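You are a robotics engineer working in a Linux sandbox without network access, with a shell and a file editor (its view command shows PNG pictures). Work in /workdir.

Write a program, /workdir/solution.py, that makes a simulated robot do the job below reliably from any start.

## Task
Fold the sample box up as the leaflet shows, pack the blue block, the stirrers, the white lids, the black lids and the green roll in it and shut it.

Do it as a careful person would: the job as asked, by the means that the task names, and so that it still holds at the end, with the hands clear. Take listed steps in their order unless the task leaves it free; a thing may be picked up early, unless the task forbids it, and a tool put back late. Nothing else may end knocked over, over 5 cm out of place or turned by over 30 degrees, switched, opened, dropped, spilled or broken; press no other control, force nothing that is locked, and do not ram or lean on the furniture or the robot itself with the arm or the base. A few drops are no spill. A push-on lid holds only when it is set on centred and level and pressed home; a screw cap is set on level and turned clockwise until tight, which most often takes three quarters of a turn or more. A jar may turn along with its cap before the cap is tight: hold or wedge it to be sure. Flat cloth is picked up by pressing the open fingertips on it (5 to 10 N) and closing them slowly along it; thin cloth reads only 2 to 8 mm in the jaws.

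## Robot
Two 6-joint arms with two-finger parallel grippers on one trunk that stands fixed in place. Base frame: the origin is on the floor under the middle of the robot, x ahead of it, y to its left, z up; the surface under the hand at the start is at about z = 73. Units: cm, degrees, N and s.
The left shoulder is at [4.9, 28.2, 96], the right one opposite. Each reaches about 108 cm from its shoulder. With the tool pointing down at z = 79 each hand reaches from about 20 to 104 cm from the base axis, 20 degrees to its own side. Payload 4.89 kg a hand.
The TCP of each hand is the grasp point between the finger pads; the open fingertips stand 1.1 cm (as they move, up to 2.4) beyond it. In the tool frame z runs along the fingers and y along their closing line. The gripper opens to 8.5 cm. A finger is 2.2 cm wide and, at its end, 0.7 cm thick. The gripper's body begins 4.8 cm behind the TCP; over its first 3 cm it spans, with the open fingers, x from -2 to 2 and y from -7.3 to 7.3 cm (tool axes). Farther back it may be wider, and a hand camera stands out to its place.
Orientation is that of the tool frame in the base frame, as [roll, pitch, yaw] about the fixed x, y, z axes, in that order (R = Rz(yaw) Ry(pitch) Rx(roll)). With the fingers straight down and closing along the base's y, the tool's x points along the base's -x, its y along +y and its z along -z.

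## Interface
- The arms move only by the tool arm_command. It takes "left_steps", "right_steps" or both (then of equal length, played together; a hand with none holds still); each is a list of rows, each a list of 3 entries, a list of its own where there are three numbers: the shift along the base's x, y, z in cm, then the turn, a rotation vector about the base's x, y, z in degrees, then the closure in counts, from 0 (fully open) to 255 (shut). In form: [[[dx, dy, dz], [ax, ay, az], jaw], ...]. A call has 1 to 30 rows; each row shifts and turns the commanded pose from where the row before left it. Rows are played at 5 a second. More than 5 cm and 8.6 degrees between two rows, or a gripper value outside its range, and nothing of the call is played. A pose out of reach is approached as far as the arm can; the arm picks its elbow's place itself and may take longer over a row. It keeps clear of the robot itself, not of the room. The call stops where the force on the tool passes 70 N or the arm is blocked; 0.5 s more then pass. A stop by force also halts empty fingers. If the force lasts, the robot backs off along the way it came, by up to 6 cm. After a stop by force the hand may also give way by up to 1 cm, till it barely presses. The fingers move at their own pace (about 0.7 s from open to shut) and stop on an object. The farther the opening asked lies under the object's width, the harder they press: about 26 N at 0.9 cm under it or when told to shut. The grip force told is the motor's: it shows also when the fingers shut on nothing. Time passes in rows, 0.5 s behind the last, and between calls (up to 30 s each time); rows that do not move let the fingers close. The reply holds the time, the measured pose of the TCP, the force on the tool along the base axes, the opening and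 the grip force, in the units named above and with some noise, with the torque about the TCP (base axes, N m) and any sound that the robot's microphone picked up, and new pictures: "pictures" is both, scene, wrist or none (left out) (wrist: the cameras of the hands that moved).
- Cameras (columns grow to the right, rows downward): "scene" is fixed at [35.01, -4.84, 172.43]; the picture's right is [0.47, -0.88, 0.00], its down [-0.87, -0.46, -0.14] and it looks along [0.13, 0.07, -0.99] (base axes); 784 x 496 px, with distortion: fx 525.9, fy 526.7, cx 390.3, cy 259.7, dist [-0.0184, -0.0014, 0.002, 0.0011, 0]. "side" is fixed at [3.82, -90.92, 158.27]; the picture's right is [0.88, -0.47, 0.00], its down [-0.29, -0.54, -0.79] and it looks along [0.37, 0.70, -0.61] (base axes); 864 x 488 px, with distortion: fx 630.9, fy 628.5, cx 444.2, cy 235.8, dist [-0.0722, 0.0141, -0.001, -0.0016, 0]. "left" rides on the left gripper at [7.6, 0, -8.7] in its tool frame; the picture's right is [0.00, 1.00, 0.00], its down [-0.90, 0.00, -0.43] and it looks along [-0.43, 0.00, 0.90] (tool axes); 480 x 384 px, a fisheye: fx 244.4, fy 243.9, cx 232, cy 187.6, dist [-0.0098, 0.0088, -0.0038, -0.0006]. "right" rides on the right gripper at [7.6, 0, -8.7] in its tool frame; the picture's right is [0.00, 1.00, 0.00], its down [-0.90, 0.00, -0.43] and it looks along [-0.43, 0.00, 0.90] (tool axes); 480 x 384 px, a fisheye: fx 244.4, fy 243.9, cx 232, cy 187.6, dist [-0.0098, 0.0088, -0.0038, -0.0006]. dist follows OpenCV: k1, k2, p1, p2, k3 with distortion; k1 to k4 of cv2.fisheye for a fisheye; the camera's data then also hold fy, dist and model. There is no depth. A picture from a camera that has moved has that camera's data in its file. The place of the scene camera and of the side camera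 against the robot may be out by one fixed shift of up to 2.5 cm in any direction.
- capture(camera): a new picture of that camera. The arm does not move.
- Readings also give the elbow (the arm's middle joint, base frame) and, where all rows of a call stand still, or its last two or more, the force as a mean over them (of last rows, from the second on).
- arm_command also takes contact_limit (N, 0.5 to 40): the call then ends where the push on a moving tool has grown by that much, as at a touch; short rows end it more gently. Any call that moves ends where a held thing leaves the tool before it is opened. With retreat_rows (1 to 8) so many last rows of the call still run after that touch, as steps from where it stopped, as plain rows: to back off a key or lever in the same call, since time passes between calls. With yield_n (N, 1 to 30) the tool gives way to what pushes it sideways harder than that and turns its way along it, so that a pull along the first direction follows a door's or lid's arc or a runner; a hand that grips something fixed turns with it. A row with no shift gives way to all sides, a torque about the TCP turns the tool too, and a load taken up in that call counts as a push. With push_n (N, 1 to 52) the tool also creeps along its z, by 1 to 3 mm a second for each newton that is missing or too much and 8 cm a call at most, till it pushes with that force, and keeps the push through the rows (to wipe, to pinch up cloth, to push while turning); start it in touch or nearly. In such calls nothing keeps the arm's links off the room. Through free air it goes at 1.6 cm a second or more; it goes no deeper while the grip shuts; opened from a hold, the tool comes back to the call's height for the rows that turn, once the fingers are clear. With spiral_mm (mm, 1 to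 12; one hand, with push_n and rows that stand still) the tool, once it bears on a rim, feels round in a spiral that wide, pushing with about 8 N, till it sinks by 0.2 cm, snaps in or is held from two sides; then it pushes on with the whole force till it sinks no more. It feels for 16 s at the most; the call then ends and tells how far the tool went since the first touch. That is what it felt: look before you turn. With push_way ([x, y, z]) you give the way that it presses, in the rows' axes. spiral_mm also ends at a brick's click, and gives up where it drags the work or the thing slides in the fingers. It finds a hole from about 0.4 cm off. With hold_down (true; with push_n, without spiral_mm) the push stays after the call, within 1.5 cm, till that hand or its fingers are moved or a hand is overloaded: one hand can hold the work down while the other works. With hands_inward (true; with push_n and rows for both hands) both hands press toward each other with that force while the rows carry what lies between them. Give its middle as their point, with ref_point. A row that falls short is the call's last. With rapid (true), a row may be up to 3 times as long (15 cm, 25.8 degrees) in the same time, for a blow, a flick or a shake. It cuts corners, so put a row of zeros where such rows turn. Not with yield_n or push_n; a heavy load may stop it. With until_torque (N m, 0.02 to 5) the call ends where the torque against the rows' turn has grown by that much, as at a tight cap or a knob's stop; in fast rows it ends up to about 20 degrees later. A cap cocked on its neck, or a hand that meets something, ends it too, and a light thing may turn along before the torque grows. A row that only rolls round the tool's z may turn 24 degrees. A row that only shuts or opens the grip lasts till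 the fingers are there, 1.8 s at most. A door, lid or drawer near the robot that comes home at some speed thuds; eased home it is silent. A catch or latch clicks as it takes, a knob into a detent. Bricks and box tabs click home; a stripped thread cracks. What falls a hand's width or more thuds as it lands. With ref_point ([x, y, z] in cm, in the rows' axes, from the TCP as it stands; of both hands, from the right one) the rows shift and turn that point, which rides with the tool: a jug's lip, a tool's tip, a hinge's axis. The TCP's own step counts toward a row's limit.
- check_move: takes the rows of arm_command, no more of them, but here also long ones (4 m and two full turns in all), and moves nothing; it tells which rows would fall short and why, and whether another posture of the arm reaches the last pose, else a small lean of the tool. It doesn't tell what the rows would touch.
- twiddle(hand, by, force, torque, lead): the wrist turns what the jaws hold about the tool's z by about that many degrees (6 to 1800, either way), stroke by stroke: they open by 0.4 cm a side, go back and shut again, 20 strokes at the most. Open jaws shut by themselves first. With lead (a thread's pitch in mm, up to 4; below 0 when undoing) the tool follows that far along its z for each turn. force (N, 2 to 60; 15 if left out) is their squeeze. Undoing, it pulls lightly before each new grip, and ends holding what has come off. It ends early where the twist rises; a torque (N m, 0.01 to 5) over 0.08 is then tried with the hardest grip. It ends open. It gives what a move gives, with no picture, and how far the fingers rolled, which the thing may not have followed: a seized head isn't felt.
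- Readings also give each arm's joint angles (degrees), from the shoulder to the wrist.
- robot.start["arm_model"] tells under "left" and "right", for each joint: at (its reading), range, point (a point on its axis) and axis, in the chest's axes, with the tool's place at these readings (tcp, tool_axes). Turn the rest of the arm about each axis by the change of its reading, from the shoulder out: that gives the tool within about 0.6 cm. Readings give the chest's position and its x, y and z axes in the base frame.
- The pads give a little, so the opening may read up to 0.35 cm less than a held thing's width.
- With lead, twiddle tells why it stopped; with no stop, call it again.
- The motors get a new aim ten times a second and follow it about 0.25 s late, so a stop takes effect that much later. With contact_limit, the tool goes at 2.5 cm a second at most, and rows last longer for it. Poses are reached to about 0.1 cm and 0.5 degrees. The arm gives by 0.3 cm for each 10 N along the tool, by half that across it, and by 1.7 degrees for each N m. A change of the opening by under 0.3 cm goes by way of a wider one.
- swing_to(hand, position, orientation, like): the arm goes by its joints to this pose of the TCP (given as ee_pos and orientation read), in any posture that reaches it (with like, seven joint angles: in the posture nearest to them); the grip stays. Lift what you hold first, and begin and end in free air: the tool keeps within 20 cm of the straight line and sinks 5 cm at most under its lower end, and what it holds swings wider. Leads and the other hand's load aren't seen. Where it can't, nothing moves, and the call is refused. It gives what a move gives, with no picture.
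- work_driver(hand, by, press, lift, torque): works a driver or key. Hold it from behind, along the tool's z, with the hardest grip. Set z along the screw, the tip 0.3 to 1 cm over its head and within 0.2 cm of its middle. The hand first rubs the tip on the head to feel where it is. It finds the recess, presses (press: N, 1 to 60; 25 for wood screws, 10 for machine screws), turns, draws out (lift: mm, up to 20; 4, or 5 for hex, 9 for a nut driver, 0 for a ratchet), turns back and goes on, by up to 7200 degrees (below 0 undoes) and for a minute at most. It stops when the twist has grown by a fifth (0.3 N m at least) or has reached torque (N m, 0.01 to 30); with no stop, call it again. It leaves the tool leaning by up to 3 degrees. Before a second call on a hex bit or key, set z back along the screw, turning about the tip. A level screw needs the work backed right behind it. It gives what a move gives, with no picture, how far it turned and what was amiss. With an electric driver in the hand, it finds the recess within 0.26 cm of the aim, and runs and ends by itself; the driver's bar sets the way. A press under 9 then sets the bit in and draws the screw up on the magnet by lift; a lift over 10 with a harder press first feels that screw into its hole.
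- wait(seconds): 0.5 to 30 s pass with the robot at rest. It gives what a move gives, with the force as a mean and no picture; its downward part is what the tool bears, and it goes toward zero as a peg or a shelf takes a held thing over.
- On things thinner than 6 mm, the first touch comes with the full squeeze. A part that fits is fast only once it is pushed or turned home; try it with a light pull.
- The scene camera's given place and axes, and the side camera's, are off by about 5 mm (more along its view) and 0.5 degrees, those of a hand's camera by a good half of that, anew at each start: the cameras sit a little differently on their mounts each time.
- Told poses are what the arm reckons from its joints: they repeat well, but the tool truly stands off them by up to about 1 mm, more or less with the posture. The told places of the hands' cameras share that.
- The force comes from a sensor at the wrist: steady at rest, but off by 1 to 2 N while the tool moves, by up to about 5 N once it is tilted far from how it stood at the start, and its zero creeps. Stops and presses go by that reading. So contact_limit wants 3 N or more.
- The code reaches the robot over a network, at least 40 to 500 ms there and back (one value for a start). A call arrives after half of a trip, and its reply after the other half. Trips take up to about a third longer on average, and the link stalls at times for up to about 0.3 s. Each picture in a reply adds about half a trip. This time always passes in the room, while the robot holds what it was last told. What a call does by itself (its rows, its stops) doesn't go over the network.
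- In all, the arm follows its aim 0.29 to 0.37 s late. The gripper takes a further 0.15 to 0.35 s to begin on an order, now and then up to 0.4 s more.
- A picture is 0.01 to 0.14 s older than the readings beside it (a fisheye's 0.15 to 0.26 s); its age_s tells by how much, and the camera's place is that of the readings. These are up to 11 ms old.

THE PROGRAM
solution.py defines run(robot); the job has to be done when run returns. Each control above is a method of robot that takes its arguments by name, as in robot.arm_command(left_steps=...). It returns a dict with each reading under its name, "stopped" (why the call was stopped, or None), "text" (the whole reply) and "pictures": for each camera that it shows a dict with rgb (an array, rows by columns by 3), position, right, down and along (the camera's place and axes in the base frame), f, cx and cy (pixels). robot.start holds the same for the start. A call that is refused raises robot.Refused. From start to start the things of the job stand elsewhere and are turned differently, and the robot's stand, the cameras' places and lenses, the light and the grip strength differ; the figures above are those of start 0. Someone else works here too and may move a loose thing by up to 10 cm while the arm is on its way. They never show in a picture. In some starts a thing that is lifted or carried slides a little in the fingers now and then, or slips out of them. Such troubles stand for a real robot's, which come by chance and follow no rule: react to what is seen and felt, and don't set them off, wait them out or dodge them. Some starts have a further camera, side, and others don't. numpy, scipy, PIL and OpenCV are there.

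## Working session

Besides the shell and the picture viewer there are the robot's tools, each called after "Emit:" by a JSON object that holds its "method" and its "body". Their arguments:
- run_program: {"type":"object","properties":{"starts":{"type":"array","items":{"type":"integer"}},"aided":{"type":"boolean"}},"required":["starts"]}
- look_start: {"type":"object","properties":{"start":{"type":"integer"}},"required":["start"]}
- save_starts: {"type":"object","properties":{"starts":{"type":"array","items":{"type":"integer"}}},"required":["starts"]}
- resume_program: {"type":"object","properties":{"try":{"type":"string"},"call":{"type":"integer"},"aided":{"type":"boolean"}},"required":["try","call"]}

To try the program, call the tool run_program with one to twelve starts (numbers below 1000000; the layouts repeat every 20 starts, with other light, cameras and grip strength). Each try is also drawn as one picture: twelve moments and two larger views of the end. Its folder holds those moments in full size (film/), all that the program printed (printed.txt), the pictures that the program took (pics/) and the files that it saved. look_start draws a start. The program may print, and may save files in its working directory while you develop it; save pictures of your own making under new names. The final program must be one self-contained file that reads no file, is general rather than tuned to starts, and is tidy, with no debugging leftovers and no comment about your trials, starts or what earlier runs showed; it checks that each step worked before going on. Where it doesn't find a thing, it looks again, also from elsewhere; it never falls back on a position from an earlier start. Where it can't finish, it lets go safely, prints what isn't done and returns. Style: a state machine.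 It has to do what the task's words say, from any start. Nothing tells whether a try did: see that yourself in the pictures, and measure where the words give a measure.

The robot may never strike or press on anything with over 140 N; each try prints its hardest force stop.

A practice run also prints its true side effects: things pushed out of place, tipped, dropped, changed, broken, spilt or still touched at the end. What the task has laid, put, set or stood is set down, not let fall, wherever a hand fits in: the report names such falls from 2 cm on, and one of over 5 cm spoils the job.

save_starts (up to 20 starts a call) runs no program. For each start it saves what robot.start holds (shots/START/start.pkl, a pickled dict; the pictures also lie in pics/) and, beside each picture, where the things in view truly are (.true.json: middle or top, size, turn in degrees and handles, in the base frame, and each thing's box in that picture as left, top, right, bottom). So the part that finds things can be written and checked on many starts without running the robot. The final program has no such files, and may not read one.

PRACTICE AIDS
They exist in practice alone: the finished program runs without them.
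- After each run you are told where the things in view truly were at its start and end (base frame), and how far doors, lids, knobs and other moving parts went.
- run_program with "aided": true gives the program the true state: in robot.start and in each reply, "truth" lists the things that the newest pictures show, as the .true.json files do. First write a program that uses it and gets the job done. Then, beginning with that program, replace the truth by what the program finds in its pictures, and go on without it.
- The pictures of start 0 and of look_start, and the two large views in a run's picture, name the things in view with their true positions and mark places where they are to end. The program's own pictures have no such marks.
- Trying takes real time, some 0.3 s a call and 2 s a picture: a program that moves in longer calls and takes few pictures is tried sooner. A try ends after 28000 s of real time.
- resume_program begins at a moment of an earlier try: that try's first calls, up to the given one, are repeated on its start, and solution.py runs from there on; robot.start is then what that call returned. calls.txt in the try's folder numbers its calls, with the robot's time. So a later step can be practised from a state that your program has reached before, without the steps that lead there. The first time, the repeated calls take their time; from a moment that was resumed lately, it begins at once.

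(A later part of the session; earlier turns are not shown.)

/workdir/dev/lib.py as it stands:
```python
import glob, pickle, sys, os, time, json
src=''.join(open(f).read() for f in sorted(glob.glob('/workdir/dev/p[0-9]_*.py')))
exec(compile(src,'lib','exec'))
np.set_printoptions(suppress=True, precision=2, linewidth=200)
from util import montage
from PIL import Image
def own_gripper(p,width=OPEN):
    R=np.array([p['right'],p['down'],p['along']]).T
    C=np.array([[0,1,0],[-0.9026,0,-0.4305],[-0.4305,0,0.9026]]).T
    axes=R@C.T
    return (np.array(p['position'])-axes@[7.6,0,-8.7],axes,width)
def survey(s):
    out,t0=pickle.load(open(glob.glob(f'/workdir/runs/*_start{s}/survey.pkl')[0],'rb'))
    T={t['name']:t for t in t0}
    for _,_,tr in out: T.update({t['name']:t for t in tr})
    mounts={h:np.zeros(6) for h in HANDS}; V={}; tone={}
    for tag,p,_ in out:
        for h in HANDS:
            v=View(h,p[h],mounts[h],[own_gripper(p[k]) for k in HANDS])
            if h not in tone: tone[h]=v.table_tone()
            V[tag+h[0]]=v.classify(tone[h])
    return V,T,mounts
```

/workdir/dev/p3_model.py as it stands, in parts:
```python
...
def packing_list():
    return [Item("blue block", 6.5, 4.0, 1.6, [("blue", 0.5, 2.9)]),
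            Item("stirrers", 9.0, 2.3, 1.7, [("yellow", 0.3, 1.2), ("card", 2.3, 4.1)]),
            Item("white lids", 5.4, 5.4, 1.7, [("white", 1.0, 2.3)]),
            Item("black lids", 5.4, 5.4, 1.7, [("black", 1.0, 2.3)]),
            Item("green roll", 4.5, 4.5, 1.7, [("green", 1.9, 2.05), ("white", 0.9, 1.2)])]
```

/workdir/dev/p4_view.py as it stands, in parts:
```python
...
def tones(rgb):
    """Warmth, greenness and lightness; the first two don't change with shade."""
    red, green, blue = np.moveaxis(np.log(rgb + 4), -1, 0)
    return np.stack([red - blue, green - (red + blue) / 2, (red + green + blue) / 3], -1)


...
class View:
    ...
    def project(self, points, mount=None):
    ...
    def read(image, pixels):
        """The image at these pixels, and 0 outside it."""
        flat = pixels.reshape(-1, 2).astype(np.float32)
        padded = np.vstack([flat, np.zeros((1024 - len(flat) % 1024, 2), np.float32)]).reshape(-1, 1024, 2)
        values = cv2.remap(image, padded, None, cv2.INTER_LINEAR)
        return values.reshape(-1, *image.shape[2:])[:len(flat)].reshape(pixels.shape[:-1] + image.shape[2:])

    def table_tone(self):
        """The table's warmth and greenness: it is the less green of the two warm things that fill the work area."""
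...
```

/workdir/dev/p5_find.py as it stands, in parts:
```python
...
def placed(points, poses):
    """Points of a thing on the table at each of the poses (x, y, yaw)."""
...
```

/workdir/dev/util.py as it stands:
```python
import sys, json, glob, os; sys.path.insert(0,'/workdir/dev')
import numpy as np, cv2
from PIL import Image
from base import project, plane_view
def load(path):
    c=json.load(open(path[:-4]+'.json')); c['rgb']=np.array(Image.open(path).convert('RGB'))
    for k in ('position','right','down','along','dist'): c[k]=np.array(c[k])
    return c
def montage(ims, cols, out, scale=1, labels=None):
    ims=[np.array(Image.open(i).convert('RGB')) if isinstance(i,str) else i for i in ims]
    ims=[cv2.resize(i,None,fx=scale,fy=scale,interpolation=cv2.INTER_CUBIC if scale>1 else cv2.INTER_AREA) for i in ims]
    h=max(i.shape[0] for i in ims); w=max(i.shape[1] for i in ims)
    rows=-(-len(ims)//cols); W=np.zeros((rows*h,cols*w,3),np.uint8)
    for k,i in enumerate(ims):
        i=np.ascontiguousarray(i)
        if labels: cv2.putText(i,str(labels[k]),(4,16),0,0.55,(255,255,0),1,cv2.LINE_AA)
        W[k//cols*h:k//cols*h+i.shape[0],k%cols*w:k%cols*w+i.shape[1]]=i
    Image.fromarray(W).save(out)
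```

```bash
cd /workdir && ./L | cut -c1-250 | sed 's/RS=[0-9]* //; s/LS=[0-9]* //; s/RFE=[0-9]* //; s/LFE=[0-9]* //; s/FW=[0-9]* //; s/WT=[0-9]* //; s/IW=[0-9]*//' | tail -70
```

```text
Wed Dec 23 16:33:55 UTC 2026
/workdir/runs/025_start4
Traceback (most recent call last):
  File "solution.py", line 907, in run
    f.fold_flap(1,(26.67,4.5),0,3.95,145,width=0,dwell=1,camera=179)
    ~~~~~~~~~~~^^^^^^^^^^^^^^^^^^^^^^^^^^^^^^^^^^^^^^^^^^^^^^^^^^^^^
  File "solution.py", line 668, in fold_flap
    tight = self.bite(side, corner, out, length, 16)
  File "solution.py", line 659, in bite
    raise Failed("the fingers found no edge to lift")
<run_path>.Failed: the fingers found no edge to lift
[1]  t=140.4 | L 11.28,11.63,7.96 F0,0,0 w0.57 | R 2.85,-1.94,0.60 F-0,0,-0 w8.53 
[2] press t=142.0 | R 2.87,-1.91,0.39 F-10,-4,48 w8.55 
[3] edge t=144.6 | L 11.33,10.61,0.02 F3,21,2 w0.57 | r 50N 
[4]  SEE left box[42.9, 1.3, 73.1] yaw-1.0 tilt0 RBE=83 LBE=85 
[5]  t=146.3 | L 10.79,10.44,1.63 F3,15,-7 w0.57 | r 50N 
[6]  SEE side box[43.0, 1.2, 73.1] yaw-1.0 tilt0 RBE=83 LBE=85  BW=29
[7]  t=148.4 | L 9.57,10.35,3.00 F4,13,-8 w0.60 | r 49N 
[8]  SEE side box[43.1, 1.2, 73.1] yaw-1.0 tilt0 RBE=87 LBE=87  BW=58
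[9]  t=150.1 | L 8.70,10.16,3.83 F12,8,-1 w0.60 | r 48N 
[10]  SEE side box[43.1, 1.2, 73.1] yaw-1.0 tilt0 RBE=84 LBE=96  BW=14
[11]  t=152.7 | L 8.32,16.64,3.72 F1,-1,-0 w0.57 | r 48N 
[12]  SEE side box[43.1, 1.2, 73.1] yaw-1.0 tilt0 RBE=83 LBE=85  BW=14
[13]  t=154.8 | L 8.28,16.59,14.92 F0,-0,-1 w0.57 | r 48N 
[14]  t=156.1 | L 8.33,16.56,14.86 F1,0,-0 w0.57 | R 2.80,-2.01,2.53 F-1,0,-1 w8.53 stopped in row 4 (right hand): the held thing left the tool; the commanded pose is now the measured one
[15]  t=159.0 | L 32.01,5.02,15.01 F0,0,0 w0.00 | R -0.51,-4.56,0.94 F-0,-0,7 w8.53 
[16] press t=160.6 | R -0.52,-4.54,0.70 F-1,-0,23 w8.55 
[17]  t=162.4 | L 31.99,5.01,2.67 F-2,2,6 w0.00 | r 26N 
[18]  SEE side box[43.1, 1.2, 73.1] yaw-1.0 tilt0 RBE=83  BW=15
[19]  t=165.5 | L 22.70,4.99,16.04 F2,1,1 w0.00 | r 25N 
[20]  SEE side box[43.0, 1.2, 73.1] yaw-1.0 tilt0 RBE=86  BW=48
[21]  t=168.4 | L 7.68,5.04,20.92 F1,0,0 w0.00 | r 25N 
[22]  SEE side box[43.0, 1.2, 73.1] yaw-1.0 tilt0 RBE=89  BW=86 FLAP=2
[23]  t=173.2 | L 29.71,4.98,20.07 F1,0,-0 w0.00 | r 26N 
[24]  SEE side box[43.0, 1.2, 73.1] yaw-1.0 tilt0 RBE=85 LBE=85  BW=33
[25]  t=179.4 | L 11.36,2.02,0.78 F-1,0,4 w8.53 | R 20.73,-15.07,13.96 F-1,1,0 w0.00 
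[26] press t=180.9 | L 11.41,1.96,0.34 F-7,4,43 w8.61 
[27]  SEE side box[43.1, 1.2, 73.1] yaw-1.0 tilt0 RBE=83 LBE=85
[28] edge t=184.1 | l 46N | R 20.73,-14.19,-0.00 F1,-15,2 w0.00 
[29] lift t=186.4 | l 45N | R 20.80,-12.14,3.49 F-0,-10,8 w0.00 
[30]  SEE right box[43.1, 1.2, 73.1] yaw-1.0 tilt0 RBE=83 LBE=85 RW=62
[31] over t=191.7 | l 45N | R 20.70,-7.55,0.69 F-2,-0,3 w0.00 
[32]  SEE right box[43.1, 1.2, 73.1] yaw-1.0 tilt0 RBE=83 LBE=85 RW=172
[33] back t=194.8 | l 45N | R 20.78,-12.64,8.01 F-1,0,-1 w0.00 
[34]  SEE right box[43.2, 1.2, 73.1] yaw-1.0 tilt0 RBE=83 LBE=85 RW=92
[35]  t=201.6 | L 20.59,14.99,13.63 F0,-0,0 w0.00 | R 11.29,-1.98,0.57 F0,-0,-0 w8.53 
[36] press t=203.2 | R 11.33,-2.00,0.38 F-9,-4,41 w8.55 
[37]  SEE side box[43.2, 1.2, 73.1] yaw-1.0 tilt0 RBE=83 LBE=85 RW=92
[38] edge t=206.3 | L 20.63,14.22,-0.02 F-0,17,9 w0.00 | r 45N 
[39] lift t=208.7 | L 20.61,12.05,2.99 F0,7,4 w0.00 | r 45N 
[40]  SEE left box[43.2, 1.2, 73.1] yaw-1.0 tilt0 RBE=83 LBE=85 RW=92 LW=65
[41] over t=214.0 | L 20.61,7.76,0.59 F-1,6,9 w0.00 | r 45N 
[42]  SEE left box[43.2, 1.2, 73.1] yaw-1.0 tilt0 RBE=83 LBE=85 RW=92 LW=172
[43] back t=216.1 | L 20.54,12.63,7.66 F0,-0,-0 w0.00 | r 45N 
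[44]  SEE left box[43.2, 1.2, 73.1] yaw-1.0 tilt0 RBE=83 LBE=85 RW=92 LW=94
[45]  t=219.6 | L 32.11,4.57,7.74 F0,1,0 w0.00 | r 46N 
[46] edge t=222.2 | L 31.02,4.51,0.24 F0,0,14 w0.00 | r 45N 
[47]  t=223.5 | L 30.73,4.53,0.27 F7,0,11 w0.00 | r 45N 
[48]  t=224.7 | L 30.41,4.54,0.23 F7,0,12 w0.00 | r 46N 
[49]  t=225.9 | L 30.13,4.57,0.25 F7,0,12 w0.00 | r 46N 
```

```bash
cd /workdir/dev && python3 - <<'E'
from lib import *
for s in range(20,32):
    out,t0=pickle.load(open(glob.glob(f'/workdir/runs/*_start{s}/survey.pkl')[0],'rb'))
    T={t['name']:t for t in t0}
    for tag,_,tr in out:
        for t in tr:
            if t['name'] in T and 'centre' in t and np.linalg.norm(np.array(t['centre'])-T[t['name']]['centre'])>0.5: print(s,tag,t['name'],T[t['name']]['centre'],t['centre'])
            T[t['name']]=t
print(T['blue block'],T['stirrers'],T['green roll'],T['white lids'],T['sample box'],sep='\n')
V,T,m=survey(27); V4,_,_=survey(24); V10,_,_=survey(30)
montage([V['Al'].picture['rgb'],V['Ar'].picture['rgb'],V4['Al'].picture['rgb'],V4['Br'].picture['rgb'],V10['Al'].picture['rgb'],V10['Br'].picture['rgb']],3,'/workdir/pics/m.png')
E
```

```text
{'name': 'blue block', 'centre': [68.2, 27.1, 73.8], 'size': [6.5, 4.0, 1.6], 'yaw': 58.0, 'tilt': 0, 'foot_top_z': [73.0, 74.6]}
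{'name': 'stirrers', 'centre': [38.3, -22.3, 73.8], 'size': [9.0, 2.3, 1.7], 'yaw': -73.0, 'tilt': 0, 'foot_top_z': [73.0, 74.7]}
{'name': 'green roll', 'centre': [35.2, 27.0, 73.8], 'size': [4.5, 4.5, 1.7], 'yaw': 152.0, 'tilt': 0, 'foot_top_z': [73.0, 74.7]}
{'name': 'white lids', 'centre': [52.6, 24.3, 73.8], 'size': [5.4, 5.4, 1.7], 'yaw': -61.0, 'tilt': 0, 'foot_top_z': [73.0, 74.7]}
{'name': 'sample box', 'centre': [45.7, 3.5, 73.1], 'size': [19.3, 15.3, 0.3], 'yaw': -90.0, 'tilt': 0, 'foot_top_z': [73.0, 73.3]}
```

View /workdir/pics/m.png

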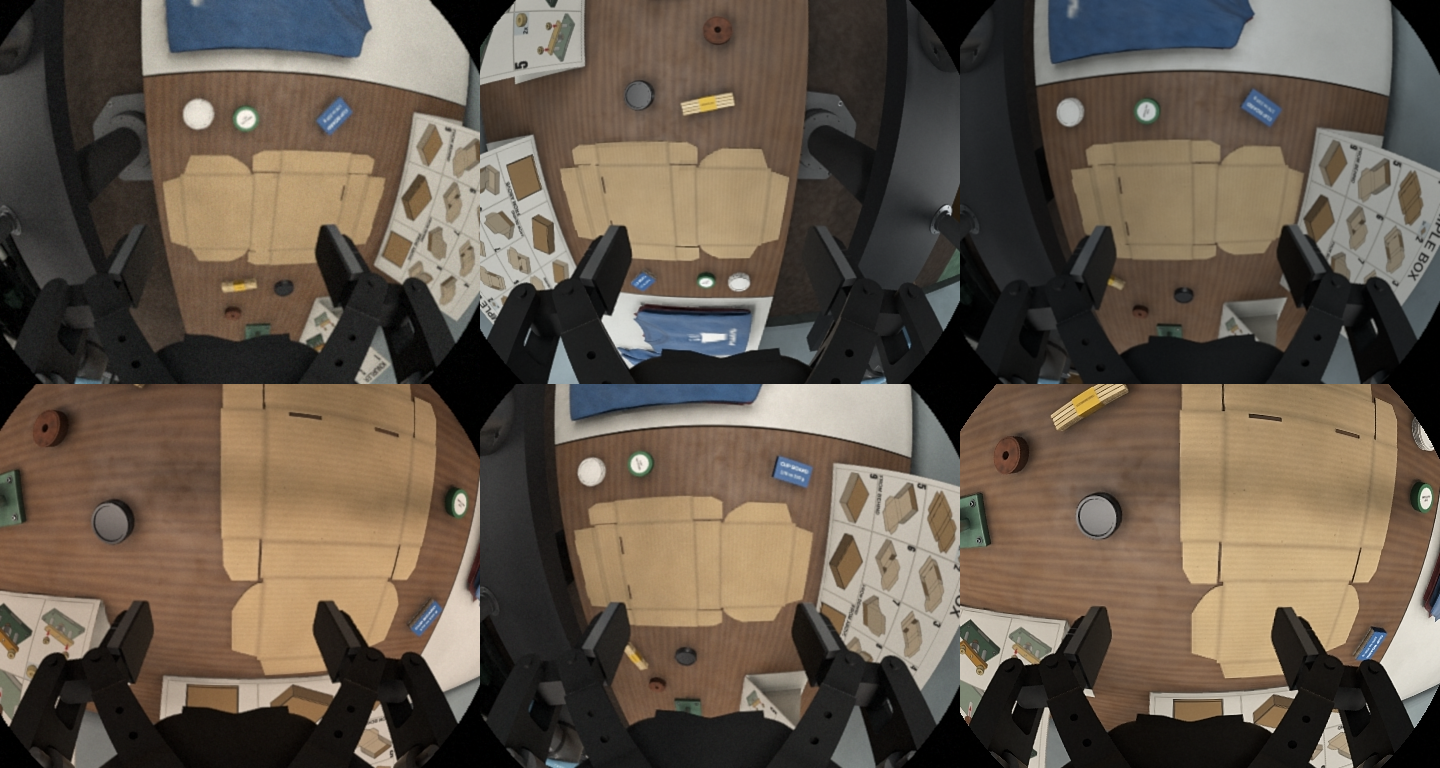

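```bash
cd /workdir/dev && python3 - <<'E'
from lib import *
it=packing_list()[1]
for s in range(20,32):
    V,T,m=survey(s); c=T['stirrers']; b=T['sample box']
    tr=np.array([*c['centre'][:2],c['yaw']]); bp=np.array([*b['centre'][:2],b['yaw']+90])
    o=f'{s}'
    for k in ('Ar','Dr'):
        v=V[k]
        if k=='Dr' and np.linalg.norm(own_gripper(v.picture)[0][:2]-tr[:2])>1: continue
        tone=V['Ar'].table_tone()
        pts=np.array([[sg*u,w,1.7] for sg in (1,-1) for u in np.linspace(2.2,4.1,8) for w in np.linspace(-.8,.8,9)])
        a=v.read(v.tones,v.project(placed(pts,tr)))
        g=np.array([[u,w,0.3] for u in np.linspace(-6,24,20) for w in np.linspace(-8,8,10)]); px=v.project(placed(g,bp))
        cc=v.read(v.tones,px)[v.read(v.clear,px)>.99]
        tl=np.median(v.tones[...,2][(v.maps['table']>.8)&(v.clear>0)])
        ref=np.array([*tone,tl])
        o+=f' | {k} st {np.percentile(a-ref,[20,80],0).T.round(2).tolist()} card {np.percentile(cc-ref,[5,95],0).T.round(2).tolist()}'
    print(o)
E
```

```text
20 | Ar st [[-0.15, -0.08], [0.07, 0.08], [0.46, 0.61]] card [[-0.09, -0.06], [0.07, 0.08], [0.42, 0.53]] | Dr st [[-0.21, -0.1], [0.07, 0.08], [0.49, 0.69]] card [[-0.06, -0.06], [0.07, 0.07], [0.5, 0.5]]Traceback (most recent call last):
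  File "<stdin>", line 17, in <module>
    return _quantile_unchecked(
        a, q, axis, out, overwrite_input, method, keepdims, weights)
    return _ureduce(a,
                    func=_quantile_ureduce_func,
    ...<5 lines>...
                    overwrite_input=overwrite_input,
                    method=method)
    r = func(a, **kwargs)
    result = _quantile(arr,
                       quantiles=q,
    ...<2 lines>...
                       out=out,
                       weights=wgt)
    slices_having_nans = np.isnan(arr[-1, ...])
                                  ~~~^^^^^^^^^
IndexError: index -1 is out of bounds for axis 0 with size 0
```

```bash
cd /workdir/dev && python3 - <<'E'
from lib import *
it=packing_list()[1]
ims=[]
for s in range(20,32):
    V,T,m=survey(s); c=T['stirrers']; b=T['sample box']
    tr=np.array([*c['centre'][:2],c['yaw']]); bp=np.array([*b['centre'][:2],b['yaw']+90])
    o=f'{s}'
    for k in ('Ar','Dr'):
        v=V[k]
        if k=='Dr' and np.linalg.norm(own_gripper(v.picture)[0][:2]-tr[:2])>1: continue
        if k=='Dr': ims.append(v.picture['rgb'])
        tone=V['Ar'].table_tone()
        pts=np.array([[sg*u,w,1.7] for sg in (1,-1) for u in np.linspace(2.2,4.1,8) for w in np.linspace(-.8,.8,9)])
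        a=v.read(v.tones,v.project(placed(pts,tr)))
        g=np.array([[u,w,0.3] for u in np.linspace(-6,24,20) for w in np.linspace(-8,8,10)]); px=v.project(placed(g,bp))
        cc=v.read(v.tones,px)[v.read(v.clear,px)>.99]
        tl=np.median(v.tones[...,2][(v.maps['table']>.8)&(v.clear>0)])
        ref=np.array([*tone,tl])
        f=lambda x,q: ' '.join(f'{p[0]:.2f}/{p[1]:.2f}' for p in np.percentile(x-ref,q,0).T) if len(x) else '-'
        o+=f' | {k} st {f(a,[20,80])}'+(f' card {f(cc,[5,95])}' if k=='Ar' else '')
    print(o)
montage(ims[:3],3,'/workdir/pics/m.png')
E
```

```text
20 | Ar st -0.15/-0.08 0.07/0.08 0.46/0.61 card -0.09/-0.06 0.07/0.08 0.42/0.53 | Dr st -0.21/-0.10 0.07/0.08 0.49/0.69
21 | Ar st -0.02/0.10 0.06/0.09 -0.02/0.48 card -0.01/0.02 0.06/0.08 0.34/0.51 | Dr st -0.10/0.01 0.06/0.08 -0.33/0.57
22 | Ar st -0.10/-0.03 0.07/0.08 0.47/0.55 card -0.04/-0.01 0.07/0.07 0.47/0.51 | Dr st -0.13/-0.07 0.06/0.07 0.53/0.69
23 | Ar st -0.18/-0.12 0.06/0.07 0.51/0.71 card -0.09/-0.06 0.07/0.07 0.50/0.57 | Dr st -0.22/-0.13 0.06/0.08 0.55/0.71
24 | Ar st -0.06/0.10 0.06/0.10 0.09/0.56 card -0.05/-0.01 0.06/0.08 0.43/0.59
25 | Ar st -0.09/-0.03 0.06/0.08 0.40/0.65 card -0.02/0.00 0.07/0.08 0.43/0.51
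26 | Ar st -0.21/-0.14 0.06/0.08 0.42/0.57 card -0.10/-0.07 0.06/0.07 0.40/0.45 | Dr st -0.22/-0.13 0.05/0.07 0.37/0.62
27 | Ar st -0.11/-0.05 0.05/0.08 0.21/0.71 card -0.03/-0.00 0.06/0.07 0.47/0.57
28 | Ar st -0.18/-0.12 0.06/0.08 0.65/0.72 card -0.03/0.01 0.07/0.08 0.37/0.51 | Dr st -0.15/-0.05 0.08/0.09 0.42/0.60
29 | Ar st -0.11/-0.06 0.05/0.08 0.24/0.63 card -0.07/-0.04 0.06/0.07 0.43/0.53
30 | Ar st -0.04/0.01 0.08/0.09 0.50/0.58 card -0.02/0.02 0.07/0.08 0.42/0.57
31 | Ar st -0.08/-0.02 0.08/0.09 0.51/0.60 card -0.03/0.00 0.07/0.08 0.42/0.51
```

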